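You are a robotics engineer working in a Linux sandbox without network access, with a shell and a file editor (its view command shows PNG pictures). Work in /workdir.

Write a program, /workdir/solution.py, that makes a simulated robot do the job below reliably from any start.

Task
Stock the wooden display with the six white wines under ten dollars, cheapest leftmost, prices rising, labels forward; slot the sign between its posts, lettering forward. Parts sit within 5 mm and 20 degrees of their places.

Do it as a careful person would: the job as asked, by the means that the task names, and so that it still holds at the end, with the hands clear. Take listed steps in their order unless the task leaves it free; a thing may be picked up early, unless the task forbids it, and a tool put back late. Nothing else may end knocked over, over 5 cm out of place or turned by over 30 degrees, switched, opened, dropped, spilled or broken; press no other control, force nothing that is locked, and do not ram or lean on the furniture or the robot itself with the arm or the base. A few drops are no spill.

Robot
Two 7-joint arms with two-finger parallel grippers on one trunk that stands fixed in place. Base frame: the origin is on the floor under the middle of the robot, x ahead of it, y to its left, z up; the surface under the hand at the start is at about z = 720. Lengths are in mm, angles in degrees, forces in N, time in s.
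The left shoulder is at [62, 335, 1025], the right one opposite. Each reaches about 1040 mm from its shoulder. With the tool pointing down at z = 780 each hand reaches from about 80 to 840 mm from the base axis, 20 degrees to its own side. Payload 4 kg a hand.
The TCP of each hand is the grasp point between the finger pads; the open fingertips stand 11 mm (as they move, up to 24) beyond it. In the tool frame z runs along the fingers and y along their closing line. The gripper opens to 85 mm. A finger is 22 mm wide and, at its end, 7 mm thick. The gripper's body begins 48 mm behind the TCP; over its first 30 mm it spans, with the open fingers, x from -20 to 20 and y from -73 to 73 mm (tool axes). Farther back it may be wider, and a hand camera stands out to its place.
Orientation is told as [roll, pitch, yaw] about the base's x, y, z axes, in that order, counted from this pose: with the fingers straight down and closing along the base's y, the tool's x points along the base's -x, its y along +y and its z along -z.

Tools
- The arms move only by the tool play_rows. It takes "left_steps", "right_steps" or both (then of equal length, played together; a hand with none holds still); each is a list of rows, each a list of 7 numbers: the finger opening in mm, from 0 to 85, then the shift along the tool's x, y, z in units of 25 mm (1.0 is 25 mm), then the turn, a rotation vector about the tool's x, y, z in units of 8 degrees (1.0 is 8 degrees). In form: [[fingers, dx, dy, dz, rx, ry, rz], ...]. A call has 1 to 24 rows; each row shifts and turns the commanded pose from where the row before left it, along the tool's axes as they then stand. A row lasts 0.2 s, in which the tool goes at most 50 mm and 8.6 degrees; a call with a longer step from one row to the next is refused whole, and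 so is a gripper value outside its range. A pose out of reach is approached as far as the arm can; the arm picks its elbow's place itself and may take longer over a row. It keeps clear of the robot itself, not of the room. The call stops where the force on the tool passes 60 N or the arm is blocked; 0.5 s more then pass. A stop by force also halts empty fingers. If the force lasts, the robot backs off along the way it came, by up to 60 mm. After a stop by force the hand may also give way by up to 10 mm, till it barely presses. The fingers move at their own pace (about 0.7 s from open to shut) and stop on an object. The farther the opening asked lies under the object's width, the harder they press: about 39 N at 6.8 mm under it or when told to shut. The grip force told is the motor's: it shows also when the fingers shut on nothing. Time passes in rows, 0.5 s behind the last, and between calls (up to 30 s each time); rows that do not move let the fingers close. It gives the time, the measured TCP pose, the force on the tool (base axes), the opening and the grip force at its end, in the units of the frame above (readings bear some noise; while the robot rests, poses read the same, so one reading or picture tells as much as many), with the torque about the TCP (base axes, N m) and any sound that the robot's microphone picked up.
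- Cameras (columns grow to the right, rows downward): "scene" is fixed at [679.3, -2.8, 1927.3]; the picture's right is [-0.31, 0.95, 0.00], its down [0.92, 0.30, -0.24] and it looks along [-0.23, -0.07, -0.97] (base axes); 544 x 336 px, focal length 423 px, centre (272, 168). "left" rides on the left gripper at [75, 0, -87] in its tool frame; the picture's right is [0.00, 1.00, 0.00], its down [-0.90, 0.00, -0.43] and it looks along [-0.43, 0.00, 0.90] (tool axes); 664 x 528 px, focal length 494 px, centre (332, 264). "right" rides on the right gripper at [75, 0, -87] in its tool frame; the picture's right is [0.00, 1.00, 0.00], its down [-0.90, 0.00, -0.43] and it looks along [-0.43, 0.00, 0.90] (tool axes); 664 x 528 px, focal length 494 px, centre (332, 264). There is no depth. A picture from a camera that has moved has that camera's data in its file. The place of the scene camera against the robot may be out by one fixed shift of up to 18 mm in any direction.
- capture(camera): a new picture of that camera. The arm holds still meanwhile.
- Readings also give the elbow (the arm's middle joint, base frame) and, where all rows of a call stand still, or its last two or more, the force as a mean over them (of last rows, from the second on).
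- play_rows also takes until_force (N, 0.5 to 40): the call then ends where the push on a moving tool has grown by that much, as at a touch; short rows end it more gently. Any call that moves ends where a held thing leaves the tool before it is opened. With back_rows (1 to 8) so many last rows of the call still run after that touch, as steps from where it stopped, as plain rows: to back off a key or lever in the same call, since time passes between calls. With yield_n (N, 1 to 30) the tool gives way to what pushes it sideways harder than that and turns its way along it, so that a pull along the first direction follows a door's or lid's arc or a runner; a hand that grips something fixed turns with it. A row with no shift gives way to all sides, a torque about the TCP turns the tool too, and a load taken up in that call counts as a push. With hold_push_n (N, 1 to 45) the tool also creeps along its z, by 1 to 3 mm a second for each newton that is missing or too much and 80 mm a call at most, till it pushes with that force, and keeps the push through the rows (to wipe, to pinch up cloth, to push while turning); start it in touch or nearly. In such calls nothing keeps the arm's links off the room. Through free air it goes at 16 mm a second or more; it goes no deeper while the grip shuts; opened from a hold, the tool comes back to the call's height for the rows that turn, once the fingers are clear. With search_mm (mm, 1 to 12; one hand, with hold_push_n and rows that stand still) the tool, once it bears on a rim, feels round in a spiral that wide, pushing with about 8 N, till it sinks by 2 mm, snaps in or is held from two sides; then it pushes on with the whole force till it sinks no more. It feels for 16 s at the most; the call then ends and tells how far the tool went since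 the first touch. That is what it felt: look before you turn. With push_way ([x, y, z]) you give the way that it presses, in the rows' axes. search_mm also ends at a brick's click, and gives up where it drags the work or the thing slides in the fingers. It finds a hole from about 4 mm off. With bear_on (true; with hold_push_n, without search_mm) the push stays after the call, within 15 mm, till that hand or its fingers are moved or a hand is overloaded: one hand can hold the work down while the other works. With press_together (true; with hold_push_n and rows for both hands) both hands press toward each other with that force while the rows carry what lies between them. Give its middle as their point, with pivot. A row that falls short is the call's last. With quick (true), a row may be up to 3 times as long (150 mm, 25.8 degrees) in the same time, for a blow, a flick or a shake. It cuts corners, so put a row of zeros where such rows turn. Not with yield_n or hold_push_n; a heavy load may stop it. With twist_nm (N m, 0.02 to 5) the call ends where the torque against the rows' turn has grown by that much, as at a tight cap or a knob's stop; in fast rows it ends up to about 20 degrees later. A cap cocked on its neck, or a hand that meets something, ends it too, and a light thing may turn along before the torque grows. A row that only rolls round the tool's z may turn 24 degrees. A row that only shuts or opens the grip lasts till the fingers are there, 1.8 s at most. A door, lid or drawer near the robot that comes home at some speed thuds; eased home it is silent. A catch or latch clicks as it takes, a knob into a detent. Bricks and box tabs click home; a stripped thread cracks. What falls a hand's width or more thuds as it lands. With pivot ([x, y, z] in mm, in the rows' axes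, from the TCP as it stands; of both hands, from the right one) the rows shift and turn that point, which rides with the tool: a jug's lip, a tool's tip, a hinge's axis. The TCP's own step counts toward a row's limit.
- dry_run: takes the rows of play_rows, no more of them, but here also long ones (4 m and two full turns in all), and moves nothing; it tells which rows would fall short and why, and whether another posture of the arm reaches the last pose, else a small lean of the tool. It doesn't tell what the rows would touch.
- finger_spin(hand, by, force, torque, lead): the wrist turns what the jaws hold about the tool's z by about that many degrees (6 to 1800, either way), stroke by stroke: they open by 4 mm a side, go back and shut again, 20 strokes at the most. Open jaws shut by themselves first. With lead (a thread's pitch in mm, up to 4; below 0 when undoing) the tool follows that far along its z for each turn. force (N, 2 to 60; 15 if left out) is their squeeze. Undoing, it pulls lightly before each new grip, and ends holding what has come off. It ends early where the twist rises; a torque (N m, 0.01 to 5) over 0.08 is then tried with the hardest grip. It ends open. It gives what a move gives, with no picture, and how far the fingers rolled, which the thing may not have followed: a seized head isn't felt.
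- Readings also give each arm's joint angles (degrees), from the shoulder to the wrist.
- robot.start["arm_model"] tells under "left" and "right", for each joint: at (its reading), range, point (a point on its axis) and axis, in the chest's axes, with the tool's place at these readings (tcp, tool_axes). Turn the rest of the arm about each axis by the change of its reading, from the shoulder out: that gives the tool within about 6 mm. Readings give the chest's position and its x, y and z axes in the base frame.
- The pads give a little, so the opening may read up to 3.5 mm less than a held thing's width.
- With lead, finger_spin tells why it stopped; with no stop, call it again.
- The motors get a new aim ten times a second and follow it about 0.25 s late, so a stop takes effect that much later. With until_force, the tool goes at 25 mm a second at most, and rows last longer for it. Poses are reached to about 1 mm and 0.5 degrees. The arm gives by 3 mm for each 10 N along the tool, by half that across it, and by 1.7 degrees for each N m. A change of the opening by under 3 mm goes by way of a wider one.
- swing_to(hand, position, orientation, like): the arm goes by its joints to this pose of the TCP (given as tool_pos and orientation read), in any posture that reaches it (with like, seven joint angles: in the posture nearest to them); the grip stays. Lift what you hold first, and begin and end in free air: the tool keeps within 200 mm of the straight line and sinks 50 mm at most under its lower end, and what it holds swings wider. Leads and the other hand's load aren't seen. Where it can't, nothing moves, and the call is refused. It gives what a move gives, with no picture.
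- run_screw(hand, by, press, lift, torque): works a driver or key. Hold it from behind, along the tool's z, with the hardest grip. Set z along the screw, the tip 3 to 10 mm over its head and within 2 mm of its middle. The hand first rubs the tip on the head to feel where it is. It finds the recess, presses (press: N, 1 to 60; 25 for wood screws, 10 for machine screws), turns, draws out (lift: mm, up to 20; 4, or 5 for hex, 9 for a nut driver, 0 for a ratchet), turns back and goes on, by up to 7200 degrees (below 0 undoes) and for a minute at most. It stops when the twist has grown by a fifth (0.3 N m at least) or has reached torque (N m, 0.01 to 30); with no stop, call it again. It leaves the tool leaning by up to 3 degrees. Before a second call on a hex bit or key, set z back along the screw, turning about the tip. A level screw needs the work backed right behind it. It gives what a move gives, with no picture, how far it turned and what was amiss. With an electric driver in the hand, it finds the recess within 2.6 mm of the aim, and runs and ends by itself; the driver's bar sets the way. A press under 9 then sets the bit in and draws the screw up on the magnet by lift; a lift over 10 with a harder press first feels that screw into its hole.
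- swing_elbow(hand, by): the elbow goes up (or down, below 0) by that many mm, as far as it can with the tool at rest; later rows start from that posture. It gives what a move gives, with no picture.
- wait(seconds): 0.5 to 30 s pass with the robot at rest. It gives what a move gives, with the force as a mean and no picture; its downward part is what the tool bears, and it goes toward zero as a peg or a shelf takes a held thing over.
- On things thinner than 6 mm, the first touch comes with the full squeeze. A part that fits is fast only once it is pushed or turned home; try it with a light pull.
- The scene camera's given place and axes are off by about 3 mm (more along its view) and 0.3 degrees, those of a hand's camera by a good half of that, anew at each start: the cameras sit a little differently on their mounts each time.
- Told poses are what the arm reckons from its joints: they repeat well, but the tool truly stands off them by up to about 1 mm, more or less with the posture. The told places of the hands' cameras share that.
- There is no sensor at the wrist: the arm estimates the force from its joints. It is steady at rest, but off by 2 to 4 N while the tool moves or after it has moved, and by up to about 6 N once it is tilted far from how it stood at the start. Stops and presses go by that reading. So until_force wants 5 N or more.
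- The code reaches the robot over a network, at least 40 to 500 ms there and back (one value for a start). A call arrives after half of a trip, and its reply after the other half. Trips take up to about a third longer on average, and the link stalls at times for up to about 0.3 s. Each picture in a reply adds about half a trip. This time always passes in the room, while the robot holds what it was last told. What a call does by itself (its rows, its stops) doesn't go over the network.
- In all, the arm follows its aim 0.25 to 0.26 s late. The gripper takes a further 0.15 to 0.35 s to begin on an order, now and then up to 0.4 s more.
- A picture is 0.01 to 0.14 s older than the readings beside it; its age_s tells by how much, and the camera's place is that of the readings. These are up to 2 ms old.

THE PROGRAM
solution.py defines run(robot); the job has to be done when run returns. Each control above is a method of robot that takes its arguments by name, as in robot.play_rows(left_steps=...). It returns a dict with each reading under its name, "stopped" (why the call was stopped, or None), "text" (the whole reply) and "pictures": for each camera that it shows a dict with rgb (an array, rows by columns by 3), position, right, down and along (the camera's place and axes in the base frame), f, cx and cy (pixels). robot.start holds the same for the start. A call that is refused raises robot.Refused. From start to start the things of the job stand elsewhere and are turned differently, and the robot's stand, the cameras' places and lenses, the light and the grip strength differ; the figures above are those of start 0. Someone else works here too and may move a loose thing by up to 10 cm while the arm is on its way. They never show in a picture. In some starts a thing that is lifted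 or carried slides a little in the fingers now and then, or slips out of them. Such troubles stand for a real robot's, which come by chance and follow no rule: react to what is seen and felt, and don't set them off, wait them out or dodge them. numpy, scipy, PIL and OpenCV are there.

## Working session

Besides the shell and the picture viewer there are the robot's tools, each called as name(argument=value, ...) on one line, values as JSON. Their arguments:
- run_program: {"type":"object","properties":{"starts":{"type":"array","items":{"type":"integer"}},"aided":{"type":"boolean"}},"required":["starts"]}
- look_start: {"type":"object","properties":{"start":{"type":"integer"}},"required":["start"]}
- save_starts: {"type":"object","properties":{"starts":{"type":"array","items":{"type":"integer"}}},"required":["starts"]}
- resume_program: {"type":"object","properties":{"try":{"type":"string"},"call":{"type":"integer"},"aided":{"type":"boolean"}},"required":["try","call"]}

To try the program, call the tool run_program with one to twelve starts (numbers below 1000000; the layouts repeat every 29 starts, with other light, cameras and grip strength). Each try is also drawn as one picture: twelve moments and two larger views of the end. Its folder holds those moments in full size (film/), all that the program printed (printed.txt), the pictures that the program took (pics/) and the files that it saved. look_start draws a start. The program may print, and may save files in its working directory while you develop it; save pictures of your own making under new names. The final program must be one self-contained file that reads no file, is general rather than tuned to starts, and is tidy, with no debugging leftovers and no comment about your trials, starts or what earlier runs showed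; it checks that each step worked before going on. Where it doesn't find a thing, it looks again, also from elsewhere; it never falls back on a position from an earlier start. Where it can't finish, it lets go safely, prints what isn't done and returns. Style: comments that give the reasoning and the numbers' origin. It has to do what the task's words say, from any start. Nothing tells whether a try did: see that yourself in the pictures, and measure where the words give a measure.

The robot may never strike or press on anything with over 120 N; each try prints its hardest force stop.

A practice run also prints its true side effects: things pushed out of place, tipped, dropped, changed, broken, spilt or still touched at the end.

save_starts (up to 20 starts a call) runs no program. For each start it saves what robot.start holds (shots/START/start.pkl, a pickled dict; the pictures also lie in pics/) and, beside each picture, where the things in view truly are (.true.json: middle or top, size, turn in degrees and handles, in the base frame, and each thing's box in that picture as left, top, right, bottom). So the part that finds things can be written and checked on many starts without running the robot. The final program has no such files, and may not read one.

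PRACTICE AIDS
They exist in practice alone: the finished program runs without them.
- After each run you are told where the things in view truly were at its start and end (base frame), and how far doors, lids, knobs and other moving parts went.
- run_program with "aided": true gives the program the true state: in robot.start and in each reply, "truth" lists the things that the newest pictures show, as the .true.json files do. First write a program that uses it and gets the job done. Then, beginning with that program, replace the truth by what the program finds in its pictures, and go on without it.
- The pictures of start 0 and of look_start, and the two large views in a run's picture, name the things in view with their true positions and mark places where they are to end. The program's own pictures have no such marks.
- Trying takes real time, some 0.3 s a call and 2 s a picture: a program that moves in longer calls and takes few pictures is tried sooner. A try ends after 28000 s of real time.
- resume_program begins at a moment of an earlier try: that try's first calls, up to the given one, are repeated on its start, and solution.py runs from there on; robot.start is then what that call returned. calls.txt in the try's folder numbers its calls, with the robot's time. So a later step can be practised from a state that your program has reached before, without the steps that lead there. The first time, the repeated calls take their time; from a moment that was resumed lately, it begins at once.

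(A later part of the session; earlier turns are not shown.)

View /workdir/tmp/above.png

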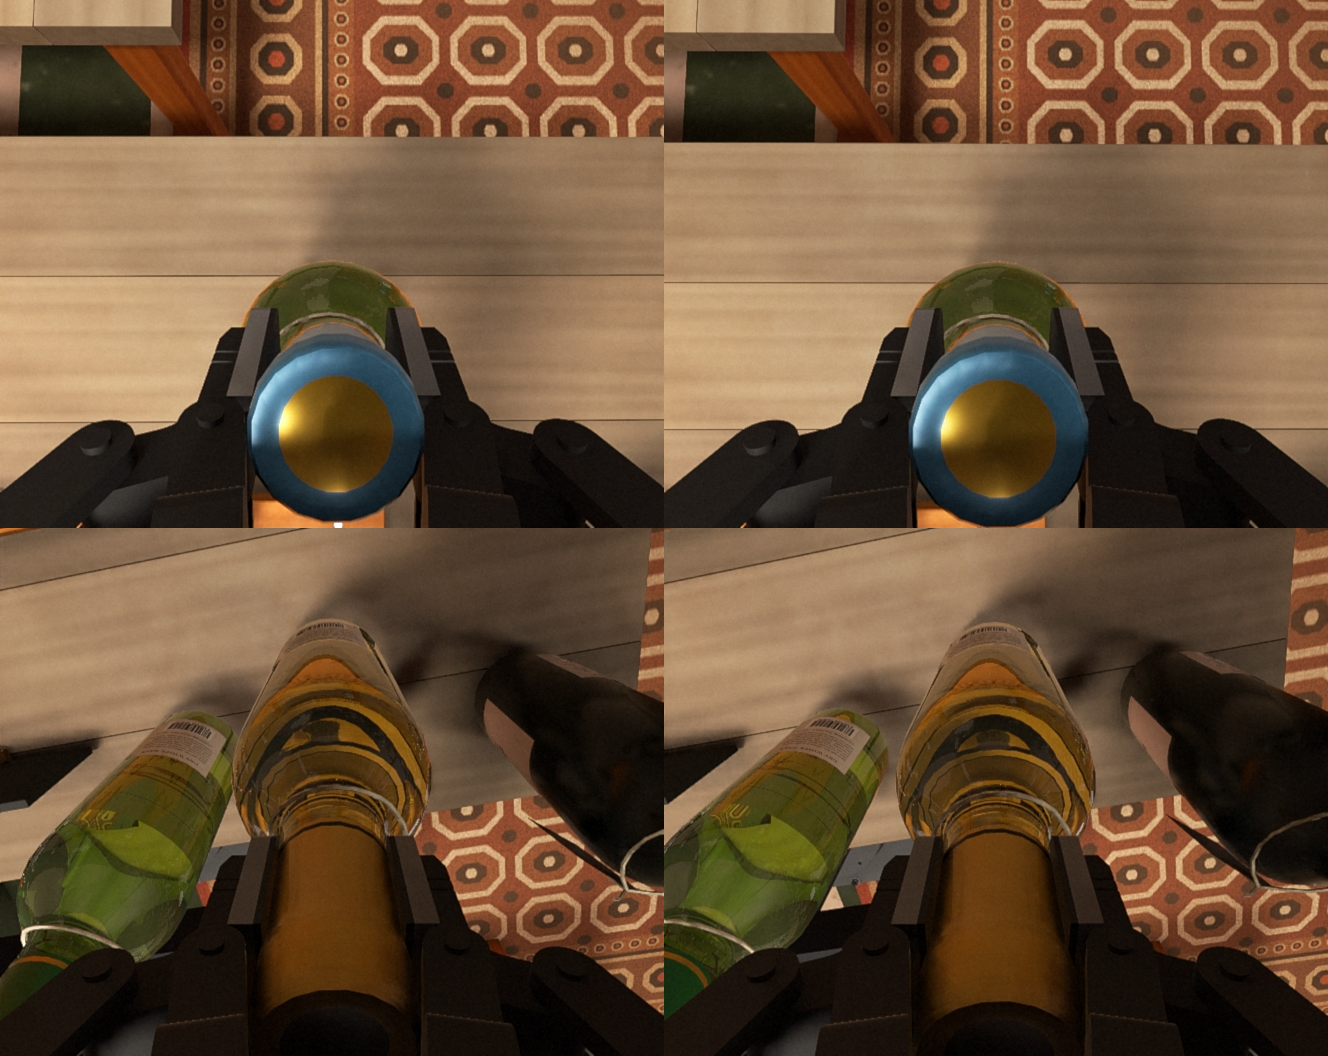

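```bash
cd /workdir && wc -l src/*.py && cat src/42_bottle.py && cat src/70_carry.py
```

```text
    14 src/00_doc.py
   318 src/10_model.py
   205 src/20_arm.py
   229 src/30_plan.py
    87 src/35_views.py
   121 src/40_see.py
   144 src/42_bottle.py
   189 src/44_survey.py
   133 src/50_sign.py
   173 src/60_eyes.py
   159 src/70_carry.py
   205 src/75_slot.py
   167 src/80_job.py
  2144 total


# ---------------------------------------------------------------------------------------------
# What a picture tells of a bottle
# ---------------------------------------------------------------------------------------------

# One half of the string that carries the tag, from the knot to the back of the neck: degrees from
# the label, distance from the axis, height over the foot. Unlike the label it shows from above.
STRING = np.array([(0, 38, 200.5), (15, 34.5, 204), (45, 29.5, 209), (75, 23, 216),
                   (105, 19, 221), (180, 17, 228)])
FACINGS = np.arange(-180.0, 180.0, 2.0)

# The tags' handwriting, traced from them: each character's width and its pen stroke as x, y, x,
# y, ... in tenths of a millimetre, y downward. The pen is 23 wide; every price is 32.5 mm long.
PEN_STROKES = {
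    "$": (87, [65, 17, 34, 21, 20, 37, 67, 77, 64, 87, 28, 103, 12, 87, 30, 104, 59, 4]),
    ".": (34, [11, 90, 16, 96]),
    "0": (69, [47, 14, 27, 27, 9, 72, 22, 95, 43, 85, 63, 37, 58, 17, 47, 14]),
    "1": (40, [27, 16, 11, 93]),
    "2": (81, [24, 25, 46, 14, 62, 25, 51, 51, 7, 87, 17, 94, 61, 86]),
    "3": (74, [22, 20, 45, 13, 60, 25, 34, 52, 56, 68, 46, 90, 22, 96, 8, 85]),
    "4": (76, [40, 13, 20, 37, 12, 57, 20, 65, 58, 63, 61, 38, 45, 96]),
    "5": (69, [64, 12, 32, 16, 20, 39, 53, 71, 37, 91, 19, 96, 0, 87]),
    "6": (76, [53, 13, 25, 40, 3, 82, 20, 95, 43, 87, 60, 66, 34, 48]),
    "7": (65, [21, 15, 55, 16, 60, 25, 17, 94]),
    "8": (82, [17, 32, 43, 14, 70, 17, 71, 30, 13, 83, 30, 96, 56, 83, 58, 72, 16, 32]),
    "9": (71, [50, 58, 26, 58, 14, 43, 27, 19, 48, 13, 56, 38, 41, 93])}


def clear_of_neck(picture, foot, points):
    """Whether the camera sees these points of a bottle's shoulder past its neck."""
    rays = (picture.eye - points) / (picture.eye - points)[..., 2:]
    offsets, slopes = (points - foot)[..., :2], rays[..., :2]
    rise = -np.sum(offsets * slopes, -1) / np.maximum(np.sum(slopes ** 2, -1), 1e-6)
    rise = np.clip(rise, 0, foot[2] + BOTTLE_HEIGHT - points[..., 2])
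    return picture.shows(points) & (norm(offsets + rise[..., None] * slopes) > 17.5)


def string_scores(picture, foot):
    """For each of FACINGS, how much of a thin white line runs where the string then would."""
    angles = np.arange(6.0, 110.0, 4.0)
    radii, heights = (np.interp(angles, STRING[:, 0], STRING[:, k])[:, None] for k in (1, 2))
    around = FACINGS[:, None, None] + np.array([angles, -angles])
    points = foot + radii * level(around) + heights * UP
    across = unit(np.cross(np.gradient(points, axis=2), points - picture.eye))
    # The glass lets hardly any blue through, so the string stands out most in the weakest colour.
    tones = [picture.tones(points + aside * across).min(-1) for aside in (-2.6, -0.6, 0.6, 2.6)]
    ridge = np.maximum(tones[1], tones[2]) - np.maximum(tones[0], tones[3])
    return np.mean(np.clip(ridge / 0.3, 0, 1) * clear_of_neck(picture, foot, points), (1, 2))


def find_facing(sights):
    """Bearing of the label, and by how much it beats every bearing over 30 degrees from it.

    A bottle's string leads by about 0.5 in each picture, anything else by under 0.2 in all.
    """
    scores = sum(string_scores(sight.picture, sight.foot) for sight in sights)
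    scores = ndimage.gaussian_filter1d(scores, 1.0, mode="wrap")
    facing = FACINGS[np.argmax(scores)]
    return facing, scores.max() - scores[abs(wrap(FACINGS - facing)) > 30].max()


def is_white(sights):
    """A white wine shines yellow through the glass. At its shoulder, red and green exceed blue by
    over 0.24 of the picture's brightness; at a red wine's by under 0.16."""
    yellows = []
    for sight in sights:
        points = sight.foot + 29 * level(FACINGS) + 203 * UP
        points = points[clear_of_neck(sight.picture, sight.foot, points)]
        yellows += list(sight.picture.colours(points) @ [0.5, 0.5, -1] / sight.picture.brightness)
    return np.median(yellows) > 0.2


def written(text):
    """The text as ink, at four pixels a millimetre."""
    starts = np.cumsum([0] + [PEN_STROKES[character][0] for character in text])
    scale = 325 / starts[-1]
    ink = np.zeros((300, 700), np.uint8)
    for start, character in zip(starts, text):
        points = np.reshape(PEN_STROKES[character][1], (-1, 2)) + [start - starts[-1] / 2, -55]
        points = np.rint(points * scale * [2, 2.1] + [350, 150]).astype(np.int32)
        cv2.polylines(ink, [points], False, 255, round(46 * scale))
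    return cv2.resize(np.float32(ink), (140, 60), interpolation=cv2.INTER_AREA)


def read_price(picture, foot, facing):
    """The price in cents and how sure that is, or (None, 0).

    The tag is redrawn as seen from the front. A guess is written out, stretched onto the ink and
    improved digit by digit. It is the surer, the worse the next best reading fits than itself.
    """
    middle, right, up, _ = tag_frame(foot, facing)
    points = (middle + np.arange(-28, 28, 0.25)[:, None] * right
              + np.arange(22, -18, -0.25)[:, None, None] * up)
    grey = picture.colours(points).mean(-1)
    paper = cv2.morphologyEx(cv2.GaussianBlur(grey, None, 1.0), cv2.MORPH_CLOSE, np.ones((25, 25)))
    ink = np.float32(np.clip((paper - grey) / (paper + 10), 0, 1) * picture.shows(points))
    fits = {}

    def misfit(text, warp):
        if text not in fits:
            try:
                pattern = cv2.GaussianBlur(written(text), None, 1.2)
                likeness, warp = cv2.findTransformECC(pattern, ink, warp.copy(), cv2.MOTION_AFFINE,
                                                      (3, 20, 1e-4), None, 3)
            except cv2.error:           # nothing like it there
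                likeness = 0.0
            fits[text] = (1 - likeness, warp)
        return fits[text][0]

    for text in ("$8.88", "$18.88"):
        smudge = cv2.GaussianBlur(written(text), None, 3)
        x, y = cv2.minMaxLoc(cv2.matchTemplate(ink, smudge, cv2.TM_CCOEFF_NORMED))[3]
        warp = np.float32([[1, 0, x], [0, 1, y]])
        for place in [k for k, character in enumerate(text) if character.isdigit()] * 2:
            text = min((text[:place] + digit + text[place + 1:] for digit in "0123456789"),
                       key=lambda guess: misfit(guess, warp))
            warp = fits[text][1]
    best, second = sorted(fits, key=lambda text: fits[text][0])[:2]
    if fits[best][0] > 0.2:
        return None, 0.0
    return int(best[1:].replace(".", "")), fits[second][0] / fits[best][0] - 1


def find_sink(picture, top, heading):
    """How far the cap of a held bottle lies under that top; good to 5 mm.

    Only a part of the cap may show, and then it looks much the same whether it has sunk or come
    nearer. But the neck leaves the pads' middle only as it slides, so few shifts are tried.
    """
    sinks = np.arange(-5.0, 50.0)[:, None, None, None]
    along = np.linspace(-1, 1, 25)[:, None, None] * (3 + np.maximum(sinks, 0) / 5)
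    across = np.linspace(-1.5, 1.5, 5)[:, None]
    middles = top - sinks * UP + along * level(heading) + across * level(heading + 90)
    spokes, score = level(np.arange(0.0, 360.0, 10.0)), 0
    for radius, weight in CAP_RINGS:
        points = middles[..., None, :] + radius * spokes
        steps = np.array([picture.tones(points + 0.35 * way) - picture.tones(points - 0.35 * way)
                          for way in (spokes, np.cross(UP, spokes))])
        outward, around = norm(steps - 0.5 * steps.mean(-1, keepdims=True)) ** 2
        shown = picture.shows(points, 6)
        ringlike = (outward - around) / (outward + around + 0.05 ** 2)
        score += weight * np.sum(ringlike * shown, -1) / (shown.sum(-1) + 10)
    return sinks.ravel()[np.argmax(score.max((1, 2)))]


# ---------------------------------------------------------------------------------------------
# Handling a bottle
# ---------------------------------------------------------------------------------------------

class BottleHandler:
    """Carries out one Move. The bottle may slide down in the fingers, so its sink is tracked."""

    LEG = 10                            # waypoints, about 100 mm, between two looks at the hold

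    def __init__(self, eyes, bottle, move):
        self.eyes, self.world, self.bottle, self.move = eyes, eyes.world, bottle, move
        self.arm = move.arm
        self.sink, self.reached = 0.0, 0
        self.foot_in_tool = self.empty_force = None

    @property
    def foot(self):
        return self.arm.pose[:3] + tool_axes(self.arm.pose) @ self.foot_in_tool - self.sink * UP

    @property
    def gripped(self):
        return abs(self.arm.reading("finger_gap") - NECK_WIDTH) < 7

    @property
    def hanging(self):
        return self.empty_force[2] - self.arm.reading("ft_force")[2] > BOTTLE_WEIGHT / 2

    def come_over(self):
        """Brings the open hand to the bottle. False if the move has to be planned anew."""
        self.arm.other.park()
        self.eyes.check_unmoved()
        if not self.arm.go_before(self.move.grip, NECK_OPENING):
            self.bottle.failed_grips.append((self.arm, self.move.grip))
            return False
        shift, turn = self.eyes.look_closely(self.arm, self.bottle)
        self.eyes.check_unmoved()
        return shift < 4 and turn < 8

    def take(self):
        arm = self.arm
        grip = np.r_[self.bottle.foot + GRIP_HEIGHT * UP, self.move.grip[3:]]
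        if arm.follow([grip], CARRY_PACE, until_force=TOUCH):
            self.bottle.failed_grips.append((arm, grip))
            raise Trouble("the hand touched something on its way to %s" % self.bottle)
        arm.set_fingers(0)
        if not self.gripped:
            raise Trouble("the fingers missed %s" % self.bottle)
        self.foot_in_tool = (self.bottle.foot - arm.pose[:3]) @ tool_axes(arm.pose)
        self.foot_in_tool[1] = 0        # the fingers have centred it
        self.empty_force = arm.reading("ft_force")

    def look_at_sink(self):
        pose = self.arm.pose
        top = pose[:3] + (BOTTLE_HEIGHT - GRIP_HEIGHT) * UP
        self.sink = max(find_sink(self.eyes.picture(self.arm.side, 40), top, pose[3]) + 1, 0)

    def hold_at(self, height):
        """Makes sure that the bottle hangs in the hand, with its foot at that height.

        One that has slipped down onto the table is safe there, and is left for a fresh grip; so
        is one that hangs only by its lip. One that has landed on the display may stand on an
        edge, so it is lifted again.
        """
        if not self.hanging:
            self.arm.rest()
        if self.gripped:
            self.look_at_sink()
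        off_display = self.world.off_display(self.foot) - BODY_RADIUS
        over_bare_table = off_display > 10 and self.world.over_table(self.foot)
        if self.hanging and self.sink > 15 and over_bare_table:
            self.lower(self.foot[2] - TABLE_Z + 18)
            raise Trouble("%s slid far down in the fingers" % self.bottle)
        if not self.gripped or (not self.hanging and off_display > 0):
            raise Trouble("%s slipped in the fingers" % self.bottle)
        if height - self.foot[2] > 4 or not self.hanging:
            self.arm.follow([shifted(self.arm.pose, max(height - self.foot[2], 8) * UP)], LIFT_PACE)
        if not self.hanging:
            raise Trouble("%s doesn't come up" % self.bottle)

    def carry_to(self, last):
        """Along the planned way, forth or back, to that waypoint. A touch stops the arm, and so
        does the loss of the weight, before the hand can drag a slipped bottle over."""
        arm, way, false_stops = self.arm, self.move.carry, 0
        while True:
            self.hold_at(way[self.reached, 2] - GRIP_HEIGHT)
            if self.reached == last:
                return
            step = np.sign(last - self.reached)
            leg = np.arange(self.reached, last + step, step)[:self.LEG + 1]
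            poses, before = shifted(way[leg[1:]], self.sink * UP), arm.reading("ft_force")
            stopped = arm.follow(poses, CARRY_PACE, until_force=TOUCH)
            misses = norm(way[leg, :2] - arm.pose[:2]) + abs(wrap(way[leg, 3] - arm.pose[3]))
            self.reached = leg[np.argmin(misses)] if stopped else leg[-1]
            if stopped and self.hanging:
                arm.rest()
                false_stops += 1
                if false_stops > 8 or norm((arm.reading("ft_force") - before)[:2]) > TOUCH:
                    raise Trouble("%s met something on its way" % self.bottle)

    def hops(self):
        """Places to try, the likeliest first: a pocket takes the bottle from up to 3 mm off, and
        a bottle that has slid may also have swung, which the pads allow only along the heading."""
        rows, columns = np.mgrid[-6:7, -6:7].reshape(2, -1)
        along, across = 4.0 * columns + 2.0 * (rows % 2), 3.5 * rows
        order = np.argsort(np.hypot(along / (2 + 0.6 * self.sink), across / 2), kind="stable")
        order = np.r_[order[:7], order[:25]]
        heading = self.arm.pose[3]
        return along[order, None] * level(heading) + across[order, None] * level(heading + 90)

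    def lower(self, depth):
        self.arm.follow([shifted(self.arm.pose, -depth * UP)], FINE_PACE, until_force=TOUCH)

    def stand_at(self, goal):
        """Lowers the bottle till it touches. Over a pocket, a touch 22 mm too soon is its rim."""
        for hop in self.hops():
            aside = (goal + hop - self.foot) * [1, 1, 0]
            self.arm.follow([shifted(self.arm.pose, aside)], FINE_PACE)
            self.lower(self.foot[2] - goal[2] + 18)
            if self.foot[2] > goal[2] + 13:
                self.look_at_sink()
            if self.foot[2] < goal[2] + 13 and self.gripped:
                return
            self.arm.follow([shifted(self.arm.pose, 8 * UP)], LIFT_PACE)
            self.hold_at(RIM_Z + 8)
        raise Trouble("%s doesn't go into its place" % self.bottle)

    def deliver(self):
        """Lifts, carries and stands the bottle; if that fails, stands it where it came from."""
        start = self.bottle.foot
        try:
            lift = self.move.carry[0, 2] - self.arm.pose[2]
            self.arm.follow([shifted(self.arm.pose, lift * UP)], LIFT_PACE)
            self.carry_to(len(self.move.carry) - 1)
            self.stand_at(self.move.goal)
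            self.bottle.foot, self.bottle.facing = self.move.goal, self.move.facing
        except Trouble:
            try:
                if self.gripped and self.hanging:
                    self.carry_to(0)
                    self.stand_at(start)
            finally:
                if self.gripped and self.hanging:
                    self.lower(80)
                self.bottle.foot = np.r_[self.foot[:2], start[2]]
            raise

    def run(self):
        if not self.come_over():
            return
        try:
            self.take()
            self.deliver()
        finally:
            self.arm.let_go(NECK_OPENING)
            self.eyes.note_own_move(self.bottle)
        self.bottle.tag_tried = False
        self.eyes.look_closely(self.arm, self.bottle)
```

```bash
cd /workdir && cat src/80_job.py && cat dev/sinkdata.py
```

```text
# ---------------------------------------------------------------------------------------------
# The job
# ---------------------------------------------------------------------------------------------

PRICE_LIMIT = 1000                      # cents
PLACE_TOLERANCE = 10.0                  # a pocket holds a bottle within 2.5 mm, or not at all
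FACING_TOLERANCE = 12.0                 # the task allows 20 degrees, a reading may be 8 off


class Job:
    """Each step does the next thing that the table, as last seen, still needs."""

    def __init__(self, robot):
        self.world = World()
        self.arms = [Arm(robot, side, self.world) for side in SIDES]
        self.arms[0].other, self.arms[1].other = self.arms[::-1]
        self.eyes = Eyes(robot, self.world, self.arms)
        self.unfolded, self.needs_survey, self.unchecked_moves = False, True, False
        self.sign_slotted, self.sign_seen_home = False, None

    @property
    def unread(self):
        return [bottle for bottle in self.world.bottles if bottle.white and bottle.price is None]

    @property
    def wines(self):
        """Those that belong in the display, the cheapest first."""
        cheap = [bottle for bottle in self.world.bottles
                 if bottle.price is not None and bottle.price < PRICE_LIMIT]
        return sorted(cheap, key=lambda bottle: bottle.price)

    def goals(self):
        """Foot and facing for each bottle that isn't yet where it belongs."""
        wines, world = self.wines, self.world
        all_known = len(wines) == POCKET_COUNT
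        ruled_out = [bottle for bottle in world.bottles
                     if bottle not in wines and (all_known or bottle.price is not None)]
        goals = {bottle: bottle.found_at for bottle in ruled_out if bottle.found_at}
        if all_known:
            goals.update({bottle: (world.pocket(index), world.display.yaw + 180)
                          for index, bottle in enumerate(wines)})
        return {bottle: (foot, facing) for bottle, (foot, facing) in goals.items()
                if norm(bottle.foot - foot) > PLACE_TOLERANCE
                or abs(wrap(bottle.facing - facing)) > FACING_TOLERANCE}

    def unfold(self):
        """Takes both arms high up and into their usual posture. One may be in the other's way."""
        for arm in self.arms:
            arm.rise()
        waiting = [arm for arm in self.arms if not arm.swing_out()]
        if not all([arm.swing_out() for arm in waiting]):
            raise Trouble("the arms don't get into their working posture")
        self.unfolded = True

    def read_tags(self):
        views = {bottle: tag_views(self.world, self.arms, bottle, bottle.foot, bottle.facing)
                 for bottle in self.unread if not bottle.tag_tried}
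        by_arm_and_heading = {bottle: (found[0][1].side, found[0][2][3])
                              for bottle, found in views.items() if found}
        for bottle in sorted(by_arm_and_heading, key=by_arm_and_heading.get):
            self.eyes.read_tag(bottle, views[bottle])

    def movers(self, bottles):
        """Planners for these bottles: with the usual margins, then with the least that will do."""
        for margins in ((5.0, 0.0), (2.0, -2.0)):
            yield [Mover(self.world, self.arms, bottle, *margins) for bottle in bottles]

    def move_toward(self, goals):
        """The easiest direct move, else one by way of a rest spot. Bottles behind the display go
        first: their lanes lead through pockets, which are still empty then."""
        def rank(option):
            bottle, move = option
            return move.cost - 600 * (self.world.display.local(bottle.foot)[0] > 60)

        for movers in self.movers(goals):
            moves = {mover.bottle: mover.plan_from_here(*goals[mover.bottle]) for mover in movers}
            options = [(bottle, move) for bottle, move in moves.items() if move is not None]
            if options:
                return min(options, key=rank)
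            for mover in movers:
                move = mover.plan_by_rest_spot(*goals[mover.bottle])
                if move is not None:
                    return mover.bottle, move
        raise Trouble("no grip is free for " + " or ".join(map(str, goals)))

    def move_to_show_tag(self):
        for movers in self.movers(self.unread):
            for mover in movers:
                move = mover.plan_to_show_tag()
                if move is not None:
                    bottle = mover.bottle
                    bottle.found_at = bottle.found_at or (bottle.foot, bottle.facing)
                    return bottle, move
        raise Trouble("%d of the %d wines are found" % (len(self.wines), POCKET_COUNT))

    def slot_sign(self):
        world = self.world
        for way, grips in sign_plans(world, self.arms)[:40:8]:
            for arm in self.arms:
                arm.park()
            if SignHandler(self.eyes, way, grips).run():
                world.sign = Frame(world.display.at(POST_BACK, 0, SLOT_FLOOR_Z), world.display.yaw)
                self.sign_slotted = True
                return
        raise Trouble("no grips are free for the sign")

    def step(self):
        """The bottles come first: the sign would stand in the way of the hands that carry them."""
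        if not self.unfolded:
            self.unfold()
        if self.sign_slotted:
            self.sign_seen_home = self.eyes.see_slotted_sign()
            return
        if self.needs_survey:
            self.eyes.survey()
            self.needs_survey = self.unchecked_moves = False
        self.read_tags()
        if len(self.wines) > POCKET_COUNT:
            self.world.bottles = []
            raise Trouble("more wines seem to fit than there are pockets")
        goals = self.goals()
        if goals or len(self.wines) < POCKET_COUNT:
            bottle, move = self.move_toward(goals) if goals else self.move_to_show_tag()
            self.unchecked_moves = True
            BottleHandler(self.eyes, bottle, move).run()
        elif self.unchecked_moves:      # once the sign is up, the bottles are hard to get at
            self.needs_survey = True
        else:
            self.slot_sign()

    def clear_hands(self):
        for arm in self.arms:
            try:
                arm.park()
            except Trouble as trouble:
                print("Trouble: %s." % trouble)

    def report(self):
        undone = ["%s isn't in its place" % bottle for bottle in self.goals()]
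        if len(self.wines) != POCKET_COUNT:
            undone.append("%d of the %d wines are known" % (len(self.wines), POCKET_COUNT))
        if not self.sign_slotted:
            undone.append("the sign isn't slotted")
        elif not self.sign_seen_home:
            undone.append("the sign isn't seen to sit home with its lettering forward")
        for what in undone:
            print("Not done: %s." % what)
        if not undone:
            prices = ", ".join("$%.2f" % (bottle.price / 100) for bottle in self.wines)
            print("Done: from the left %s, and the sign is up." % prices)


def run(robot):
    """A job without troubles takes about ten steps. It is given up after two troubles a bottle."""
    job, troubles = Job(robot), 0
    for _ in range(50):
        try:
            job.step()
        except (Trouble, robot.Refused) as trouble:
            print("Trouble: %s." % trouble)
            job.needs_survey, troubles = True, troubles + 1
        if job.sign_seen_home is not None or troubles > 2 * POCKET_COUNT:
            break
    job.clear_hands()
    job.report()
import sys, json, glob, pickle, os
os.system('cat /workdir/src/*.py > /tmp/S.py'); sys.path.insert(0, '/tmp')
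import S, numpy as np
from PIL import Image
def cases(runs):
    for r in runs:
        try: shots = pickle.load(open(r + '/shots.pkl', 'rb')); mounts = pickle.load(open(r + '/mounts.pkl', 'rb'))
        except Exception: continue
        files = sorted(glob.glob(r + '/pics/*.png'), key=lambda f: int(os.path.basename(f).split('_')[0]))[-len(shots):]
        for f, (cam, tag, T, arms) in zip(files, shots):
            if tag != 'look_at_sink' or not T: continue
            pose = arms[cam][0]
            axis = lambda t: np.array([*t['centre'][:2], t['foot_top_z'][1]]) - 6 * S.level(t['yaw'] - 90.)
            t = min(T, key=lambda t: S.norm((axis(t) - pose[:3])[:2]))
            if S.norm((axis(t) - pose[:3])[:2]) > 40: continue
            top = pose[:3] + 33 * S.UP
            yield f, cam, mounts[cam], pose, top, top[2] - axis(t)[2], t
def picture(f, mount):
    d = json.load(open(f[:-4] + '.json')); d['rgb'] = np.array(Image.open(f).convert('RGB'))
    return S.Picture(d, mount, 40)
if __name__ == '__main__':
    C = list(cases(sorted(glob.glob('/workdir/runs/0[2-9]*'))))
    pickle.dump(C, open('/tmp/sinkcases.pkl', 'wb'))
    import collections
    print(len(C)); print(sorted(collections.Counter((round(c[3][4] / 15) * 15, int(c[5] // 5 * 5)) for c in C).items()))
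    E = np.array([(S.find_sink(picture(c[0], c[2]), c[4], c[3][3]), c[5]) for c in C])
    d = E[:, 0] - E[:, 1]
    for lo, hi in ((-9, 5), (5, 20), (20, 50)):
        m = (E[:, 1] >= lo) & (E[:, 1] < hi); print(lo, hi, m.sum(), np.percentile(d[m], [0, 5, 50, 95, 100]).round(1) if m.any() else '')
```

```bash
cd /workdir && cat src/10_model.py src/40_see.py
```

```text
import itertools
from dataclasses import dataclass, field

import cv2
import numpy as np
from scipy import ndimage, optimize, sparse
from scipy.sparse.csgraph import dijkstra
from scipy.spatial import Delaunay
from scipy.spatial.transform import Rotation

# ---------------------------------------------------------------------------------------------
# The things of the job. Sizes (mm) are measured on the things themselves; places never are.
# ---------------------------------------------------------------------------------------------

TABLE_Z = 720.0
BOTTLE_HEIGHT, BODY_RADIUS, SHOULDER_HEIGHT = 296.0, 37.5, 215.0
BOTTLE_WEIGHT = 12.7                    # N
TAG_REACH = 53.0                        # the tag's lower corners, from the bottle's axis
POCKET_COUNT, POCKET_PITCH, POCKET_RADIUS = 6, 90.0, 40.0
RIM_Z, POCKET_FLOOR_Z = 760.0, 738.0
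DISPLAY_BOX = (-60.0, 100.0, 288.0)     # front, back and half length, from the pockets' middle
POST_BACK, POST_SIDE, POST_TOP_Z, SLOT_FLOOR_Z = 75.0, 170.0, 1100.0, 1045.0
WALL_SIDE = 612.0                       # the table ends at a wall, this far left of the display
SIGN_LENGTH, SIGN_HEIGHT, SIGN_THICKNESS, SIGN_STAND_Z = 340.0, 95.0, 6.0, 726.0

UP = np.array([0.0, 0.0, 1.0])
SIDES = ("left", "right")


class Trouble(Exception):
    """A step could not be done; the message says which."""


def norm(vectors):
    return np.linalg.norm(vectors, axis=-1)


def unit(vectors):
    return vectors / np.maximum(norm(vectors), 1e-9)[..., None]


def wrap(degrees):
    return (degrees + 180.0) % 360.0 - 180.0


def level(degrees):
    """Horizontal unit vector(s) with that bearing."""
    angle = np.radians(degrees)
    return np.stack([np.cos(angle), np.sin(angle), np.zeros_like(angle)], -1)


def bearing(vectors):
    return np.degrees(np.arctan2(vectors[..., 1], vectors[..., 0]))


@dataclass(eq=False)
class Bottle:
    foot: np.ndarray                    # middle of its underside
    facing: float = None                # bearing of its label, and of the tag that hangs over it
    white: bool = None
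    price: int = None                   # cents
    tag_tried: bool = False             # since it last moved
    found_at: tuple = None              # foot and facing, if it was moved only to read its tag
    failed_grips: list = field(default_factory=list)    # (arm, pose) that could not be reached

    @property
    def top(self):
        return self.foot + BOTTLE_HEIGHT * UP

    @property
    def in_pocket(self):
        return self.foot[2] > (TABLE_Z + POCKET_FLOOR_Z) / 2

    def cylinders(self):
        """Body, neck and tag as (x, y, radius, top); a tag not yet found may hang on any side."""
        x, y, z = self.foot
        neck = [(x, y, 17, z + BOTTLE_HEIGHT)]
        if self.facing is None:
            return neck + [(x, y, TAG_REACH, z + SHOULDER_HEIGHT)]
        tag = [(*half[:2], 11, z + SHOULDER_HEIGHT) for half in tag_middles(self.foot, self.facing)]
        return neck + [(x, y, BODY_RADIUS, z + SHOULDER_HEIGHT)] + tag

    def __str__(self):
        price = "" if self.price is None else " for $%.2f" % (self.price / 100)
        return "the bottle%s at (%.0f, %.0f)" % (price, *self.foot[:2])


@dataclass
class Frame:
    """Place of the display or the sign: the first axis runs to its back, the second to its left."""
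    origin: np.ndarray
    yaw: float

    def at(self, back, left, height=0.0):
        back, left, height = (np.asarray(a, float)[..., None] for a in (back, left, height))
        return self.origin + back * level(self.yaw) + left * level(self.yaw + 90) + height * UP

    @property
    def axes(self):
        return np.array([level(self.yaw), level(self.yaw + 90), UP]).T

    def local(self, points):
        offsets = points - self.origin
        return offsets @ level(self.yaw), offsets @ level(self.yaw + 90)


def pocket_left(index):
    """How far left of the display's middle a pocket lies, seen from the front; 0 is leftmost."""
    return ((POCKET_COUNT - 1) / 2 - index) * POCKET_PITCH


# ---------------------------------------------------------------------------------------------
# Arm and hand. A pose is (x, y, z, heading, tilt, bank): the fingers lean from straight down
# toward the heading by the tilt, with the camera on their upper side, and the bank rolls all that
# about the heading. With no bank the fingers close along a level line, as an upright neck wants.
# ---------------------------------------------------------------------------------------------

UPPER_ARM, FOREARM, HAND = 420.8, 314.3, 309.5      # link lengths, from the robot's arm model
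ARM_WEIGHTS = np.array([19.6, 19.6, 9.8])           # N: such an arm, lumped at elbow, wrist, hand
SHOULDER_TORQUE = 34.9                  # N m; with these weights the shoulder stalls at 35.4
CAMERA_IN_TOOL = np.array([75.0, 0.0, -87.0])
CAMERA_SQUINT = 25.6                    # degrees between the camera's view and the fingers
FINGERS_DOWN = np.diag([-1.0, 1.0, -1.0])           # tool axes at the orientation [0, 0, 0]
OPEN, NECK_OPENING, NECK_WIDTH = 85.0, 62.0, 30.0   # 62 leaves 16 mm on each side of a neck


def make_pose(position, heading, tilt, bank=0.0):
    position = np.asarray(position, float)
    return np.stack(np.broadcast_arrays(*np.moveaxis(position, -1, 0), heading, tilt, bank), -1)


def tool_axes(poses):
    """The tool's x, y and z as the columns of a matrix, for each pose."""
    tilt, bank = np.radians(poses[..., 4:5]), np.radians(poses[..., 5:6])
    ahead, left = level(poses[..., 3]), level(poses[..., 3] + 90)
    up = UP * np.cos(bank) - left * np.sin(bank)
    x = ahead * np.cos(tilt) + up * np.sin(tilt)
    z = ahead * np.sin(tilt) - up * np.cos(tilt)
    return np.stack([x, np.cross(z, x), z], -1)


def pose_from_axes(position, axes):
    closing, along = axes[..., 1], axes[..., 2]
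    ahead = level(bearing(closing) + 90)
    tilt = turn_between(np.cross(ahead, closing), along, closing)
    return make_pose(position, bearing(ahead), tilt, -np.degrees(np.arcsin(closing[..., 2])))


def shifted(poses, by):
    return poses + np.concatenate([by, np.zeros_like(by)], -1)


def backed_off(poses, distance):
    return shifted(poses, -distance * tool_axes(poses)[..., 2])


def camera_pose(eye, heading, slant):
    """Pose with the camera at eye, looking toward the heading, slant degrees off straight down."""
    pose = make_pose(eye, heading, slant + CAMERA_SQUINT)
    return shifted(pose, -tool_axes(pose) @ CAMERA_IN_TOOL)


def densify(waypoints, step, turn):
    """Poses along the waypoints, at most step mm and turn degrees apart, with both ends."""
    waypoints = np.asarray(waypoints, float)
    moves = np.diff(waypoints, axis=0)
    lengths = np.maximum(norm(moves[:, :3]) / step, norm(moves[:, 3:]) / turn)
    along = np.concatenate([[0.0], np.cumsum(lengths + 1e-6)])
    wanted = np.linspace(0.0, along[-1], int(np.ceil(along[-1])) + 1)
    return np.stack([np.interp(wanted, along, column) for column in waypoints.T], -1)


def turn_between(start, end, axis):
    return np.degrees(np.arctan2(np.sum(np.cross(start, end) * axis, -1), np.sum(start * end, -1)))


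def posture(shoulder, poses, load=0.0):
    """Elbow, wrist and ease of the arm with its elbow up, which is the posture that it is kept in.

    The ease is the room, in degrees, to the nearest limit. The limits lie 4 to 15 degrees inside
    the joints' ranges, and keep off the straight arm, the straight wrist and the spot over the
    shoulder, where joints would have to spin. Spare torque counts 4 degrees for each N m.
    """
    axes = tool_axes(poses)
    wrist = poses[..., :3] - HAND * axes[..., 2]
    span = wrist - shoulder
    distance, outward = norm(span), norm(span[..., :2])
    cosine = (UPPER_ARM ** 2 + distance ** 2 - FOREARM ** 2) / (2 * UPPER_ARM * distance)
    rise = (np.arctan2(span[..., 2], outward) + np.arccos(np.clip(cosine, -1, 1)))[..., None]
    upper = level(bearing(span)) * np.cos(rise) + UP * np.sin(rise)
    elbow = shoulder + UPPER_ARM * upper
    fore = unit(wrist - elbow)
    hinge = unit(np.cross(fore, axes[..., 2]))
    elbow_bend = np.degrees(np.arccos(np.clip(np.sum(upper * fore, -1), -1, 1)))
    wrist_bend = turn_between(fore, axes[..., 2], hinge)
    forearm_roll = turn_between(level(bearing(span) + 90), hinge, fore)
    hand_roll = turn_between(hinge, -axes[..., 1], axes[..., 2])
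    weights = zip((elbow, wrist, poses[..., :3]), ARM_WEIGHTS + [0, 0, load])
    torque = sum(weight * np.sum((place - shoulder) * level(bearing(span)), -1) / 1000
                 for place, weight in weights)
    ease = np.min([elbow_bend - 14, 138 - elbow_bend, wrist_bend - 10, 113 - wrist_bend,
                   125 - abs(forearm_roll), 160 - abs(hand_roll), 100 - abs(bearing(span)),
                   (outward - 110) / 3, 4 * (SHOULDER_TORQUE - torque)], 0)
    return elbow, wrist, ease


def hand_balls(opening):
    """Balls (x, y, z, radius in the tool frame) that cover fingers, body, camera and wrist."""
    half = opening / 2
    pairs = [(0, half + 5, 14, 13), (0, half + 8, -6, 14), (0, half + 18, -28, 18),
             (0, 36 + half / 2, -48, 19), (0, 36 + half / 2, -70, 19), (0, 16, -68, 22),
             (58, 24, -146, 24)]
    middle = [(0, 0, -115, 42), (0, 0, -160, 44), (0, 0, -205, 44), (0, 0, -255, 50),
              (0, 0, -HAND, 56), (81, 0, -97, 24), (-42, 0, -89, 19), (-42, 0, -110, 19)]
    return np.array(pairs + [(x, -y, z, r) for x, y, z, r in pairs] + middle, float)


def arm_balls(shoulder, poses, opening, load=0.0):
    """Centres (pose, ball, 3) and radii of the balls that cover hand and forearm; and the ease.

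    The balls grow toward the elbow, which strays by up to 70 mm between two corrections.
    """
    elbow, wrist, ease = posture(shoulder, poses, load)
    balls = hand_balls(opening)
    hand = poses[..., None, :3] + balls[:, :3] @ np.swapaxes(tool_axes(poses), -1, -2)
    shares = np.array([0.25, 0.5, 0.75, 1.0])[:, None]
    fore = wrist[..., None, :] + shares * (elbow - wrist)[..., None, :]
    return np.concatenate([hand, fore], -2), np.r_[balls[:, 3], 55, 70, 90, 125], ease


def tag_middles(feet, facing):
    """The two halves of a tag, seen from above: 44 mm out from the axis, 11 mm to each side."""
    middle = feet + 44 * level(facing)
    return np.stack([middle + side * level(facing + 90) for side in (-11, 11)], -2)


class Obstacles:
    """What hand and load must miss: upright cylinders (x, y, radius, top), the wall, balls."""

    def __init__(self, cylinders, wall, balls=None):
        self.cylinders = np.reshape(cylinders, (-1, 4))
        self.wall, self.balls = wall, balls

    def room(self, centres, radii):
        """The least clearance of each set of balls."""
        lowest = (centres[..., 2] - radii).min(initial=1e4)
        x, y, radius, top = self.cylinders[self.cylinders[:, 3] > lowest - 60].T
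        aside = np.hypot(centres[..., 0:1] - x, centres[..., 1:2] - y) - radius
        above = centres[..., 2:3] - top
        gap = np.where(above > 0, np.hypot(np.maximum(aside, 0), above), aside)
        gap = np.minimum(gap.min(-1, initial=1e3), self.wall - centres[..., 1])
        gap = np.minimum(gap, centres[..., 2] - TABLE_Z)
        if self.balls is not None:
            apart = norm(centres[..., None, :] - self.balls[0]) - self.balls[1]
            gap = np.minimum(gap, apart.min(-1))
        return (gap - radii).min(-1)

    def room_beside(self, points, radius):
        """Clearance, seen from above, of discs at these points from all that is taller."""
        x, y, own_radius, top = self.cylinders.T
        aside = np.hypot(points[..., 0:1] - x, points[..., 1:2] - y) - own_radius
        aside = np.where(top + 10 > points[..., 2:3], aside, 1e3)
        return np.minimum(aside.min(-1, initial=1e3), self.wall - points[..., 1]) - radius


class World:
    """What is known of the table."""

    def __init__(self):
        self.bottles, self.display, self.sign = [], None, None
        self.table = None               # hull of the places where things were seen to stand
        self.in_doubt = True            # then anything may stand anywhere, up to the posts' tops

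    @property
    def middle(self):
        return 0.0 if self.display is None else self.display.origin[1]

    @property
    def wall(self):
        """Its y. Until the display is found, as near as leaves room for the robot's trunk."""
        return 520.0 if self.display is None else self.middle + WALL_SIDE

    def pocket(self, index):
        return self.display.at(0, pocket_left(index), POCKET_FLOOR_Z)

    def off_display(self, points):
        """Distance from the display's outline, seen from above; 0 over it."""
        back, left = self.display.local(points)
        front_edge, back_edge, half = DISPLAY_BOX
        return np.hypot(back - np.clip(back, front_edge, back_edge),
                        left - np.clip(left, -half, half))

    def off_sign(self, points):
        back, left = self.sign.local(points)
        return np.hypot(back, np.maximum(abs(left) - SIGN_LENGTH / 2, 0))

    def over_table(self, points):
        return self.table.find_simplex(points[..., :2]) >= 0

    def note_table(self):
        """The table is convex, so it lies under the hull of all that stands on it."""
        front_edge, back_edge, half = DISPLAY_BOX
        corners = self.display.at([front_edge, back_edge] * 2, [half, half, -half, -half])
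        self.table = Delaunay(np.array([b.foot for b in self.bottles] + list(corners))[:, :2])

    def obstacles(self, without=None, more=(), balls=None):
        cylinders = [*more] + [part for bottle in self.bottles if bottle is not without
                               for part in bottle.cylinders()]
        if self.in_doubt:
            cylinders.append((0, 0, 5000, POST_TOP_Z))
        if self.sign is not None and self.sign is not without:
            top = self.sign.origin[2] + SIGN_HEIGHT
            ends = SIGN_LENGTH / 2 - 5
            cylinders += [(*p[:2], 9, top) for p in self.sign.at(0, np.linspace(-ends, ends, 16))]
        if self.display is not None:
            cylinders += [(*p[:2], 18, POST_TOP_Z)
                          for p in self.display.at(POST_BACK, [POST_SIDE, -POST_SIDE])]
        return Obstacles(cylinders, self.wall, balls)


# ---------------------------------------------------------------------------------------------
# Pictures
# ---------------------------------------------------------------------------------------------

DISC_RADIUS = 9.25                      # every cap has a gold or black disc of this size on top
CAP_RINGS = ((DISC_RADIUS, 2 / 3), (13.9, 1 / 3))   # radius and weight: the disc, the cap's edge
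POCKET_RINGS = ((POCKET_RADIUS, 1.0),)
CAP_Z = TABLE_Z + BOTTLE_HEIGHT


class Picture:
    """A picture with its camera. The mount's correction is shared by all of a camera's pictures."""

    def __init__(self, data, mount, opening):
        self.rgb = np.asarray(data["rgb"], np.uint8)
        self.log = np.log(self.rgb + np.float32(20))
        self.brightness = np.median(self.rgb[..., 1]) + 1.0
        self.told_eye = np.array(data["position"], float)
        self.told_axes = np.array([data["right"], data["down"], data["along"]], float).T
        self.focal, self.centre = data["f"], np.array([data["cx"], data["cy"]]) - 0.5
        self.mount, self.opening = mount, opening

    @property
    def eye(self):
        return self.told_eye + self.told_axes @ self.mount[:3]

    @property
    def axes(self):
        return self.told_axes @ Rotation.from_rotvec(self.mount[3:6], degrees=True).as_matrix()

    def pixels(self, points):
        local = (points - self.eye) @ self.axes
        return self.centre + self.focal * local[..., :2] / np.maximum(local[..., 2:], 1.0)

    def on_level(self, pixels, height):
        """Where the rays of these pixels meet a level plane (far off, if they don't)."""
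        rays = (pixels - self.centre) / self.focal @ self.axes[:, :2].T + self.axes[:, 2]
        return self.eye + rays * (height - self.eye[2]) / np.minimum(rays[..., 2:], -0.05)

    def shows(self, points, margin=2):
        return self.has(self.pixels(points), margin)

    def has(self, pixels, margin=2):
        """Inside the picture and off the fingers, which fill its lower corners: from row 325 down,
        they leave 1.9 pixels free on each side of the middle for each mm of opening."""
        u, v = np.moveaxis(pixels, -1, 0)
        rows, columns = self.rgb.shape[:2]
        inside = (u > margin) & (u < columns - 1 - margin) & (v > margin) & (v < rows - 1 - margin)
        between_fingers = abs(u - self.centre[0]) < 1.9 * self.opening - margin
        return inside & ((v < 325 - margin) | between_fingers)

    def tones(self, points):
        """Logarithms of the colours at these points: their differences hold in any light."""
        return sample(self.log, self.pixels(points))

    def colours(self, points):
        return sample(self.rgb, self.pixels(points)).astype(np.float32)


def sample(image, pixels):
    flat = np.resize(np.float32(pixels), (pixels.size // 2048 + 1, 1024, 2))    # OpenCV's row limit
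    values = cv2.remap(image, flat, None, cv2.INTER_LINEAR, borderMode=cv2.BORDER_REPLICATE)
    return values.reshape(-1, 3)[:pixels.size // 2].reshape(*pixels.shape[:-1], 3)


def colour_edges(tones, faint):
    """Each cell's edge as a complex number. Its angle is twice the edge's, and so the same
    whichever side is the brighter. Its size nears 1 where the slope is well over the faint one."""
    tones = tones - 0.5 * tones.mean(-1, keepdims=True)     # glints and shadows count half
    slope = np.gradient(tones, axis=1) + 1j * np.gradient(tones, axis=0)
    return (slope ** 2).sum(-1) / ((abs(slope) ** 2).sum(-1) + faint ** 2)


def find_circles(picture, height, rings, least):
    """(centre, score) of level circles with these rings at that height, the clearest first.

    The picture is redrawn as seen from straight above. The score is how well the colour edges
    run along the rings: 1 if they do all round.
    """
    rows, columns = picture.rgb.shape[:2]
    corners = picture.on_level(np.array([[0, 0], [columns, 0], [0, rows], [columns, rows]]), height)
    cell = rings[0][0] / 10
    low = np.maximum(corners.min(0), picture.eye - 900)
    high = np.minimum(corners.max(0), picture.eye + 900)
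    x, y = np.meshgrid(np.arange(low[0], high[0], cell), np.arange(low[1], high[1], cell))
    points = np.dstack([x, y, np.full_like(x, height)])
    tones = cv2.GaussianBlur(picture.tones(points), None, 0.7)
    edges = colour_edges(tones, 0.02) * picture.shows(points)
    offsets = np.arange(-17, 18) + 1j * np.arange(-17, 18)[:, None]
    kernel = 0
    for radius, weight in rings:
        ring = np.maximum(1 - abs(abs(offsets) - radius / cell), 0)
        kernel += weight * ring / ring.sum() * np.exp(2j * np.angle(offsets))
    score = sum(cv2.filter2D(np.float32(part(edges)), -1, np.float32(part(kernel)))
                for part in (np.real, np.imag))
    peaks = (score == ndimage.maximum_filter(score, 15)) & (score > least)
    return sorted(zip(points[peaks], score[peaks]), key=lambda found: -found[1])


def fit_circle(picture, centre, radius):
    """Fits a level circle to the edges near it: its centre, its radius, the share of it found."""
    spokes = level(np.arange(0.0, 360.0, 6.0))
    reach = np.linspace(0.75, 1.25, 41)
    for _ in range(2):
        points = centre + radius * reach[:, None, None] * spokes
        tones = picture.tones(points)
        tones -= 0.5 * tones.mean(-1, keepdims=True)
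        steepness = norm(ndimage.gaussian_filter1d(tones, 2, axis=0, order=1))
        steepness *= np.exp(-((reach[:, None] - 1) / 0.25) ** 2)
        weights = np.maximum(steepness / (steepness.max(0) + 1e-9) - 0.8, 0) + 1e-9
        found = radius * (reach @ weights) / weights.sum(0)
        terms = np.column_stack([spokes[:, :2], np.ones(len(spokes))])
        shown = picture.shows(points[20])
        fit = np.array([0, 0, radius])
        for tolerance in (0.2, 0.1, 0.05, 0.04, 0.03):
            trust = shown / (1 + ((found - terms @ fit) / (tolerance * radius)) ** 2)
            fit = np.linalg.lstsq(terms * trust[:, None], found * trust, rcond=None)[0]
        centre = centre + [*fit[:2], 0]
    return centre, fit[2], np.mean(shown & (abs(found - terms @ fit) < 0.05 * radius))
```

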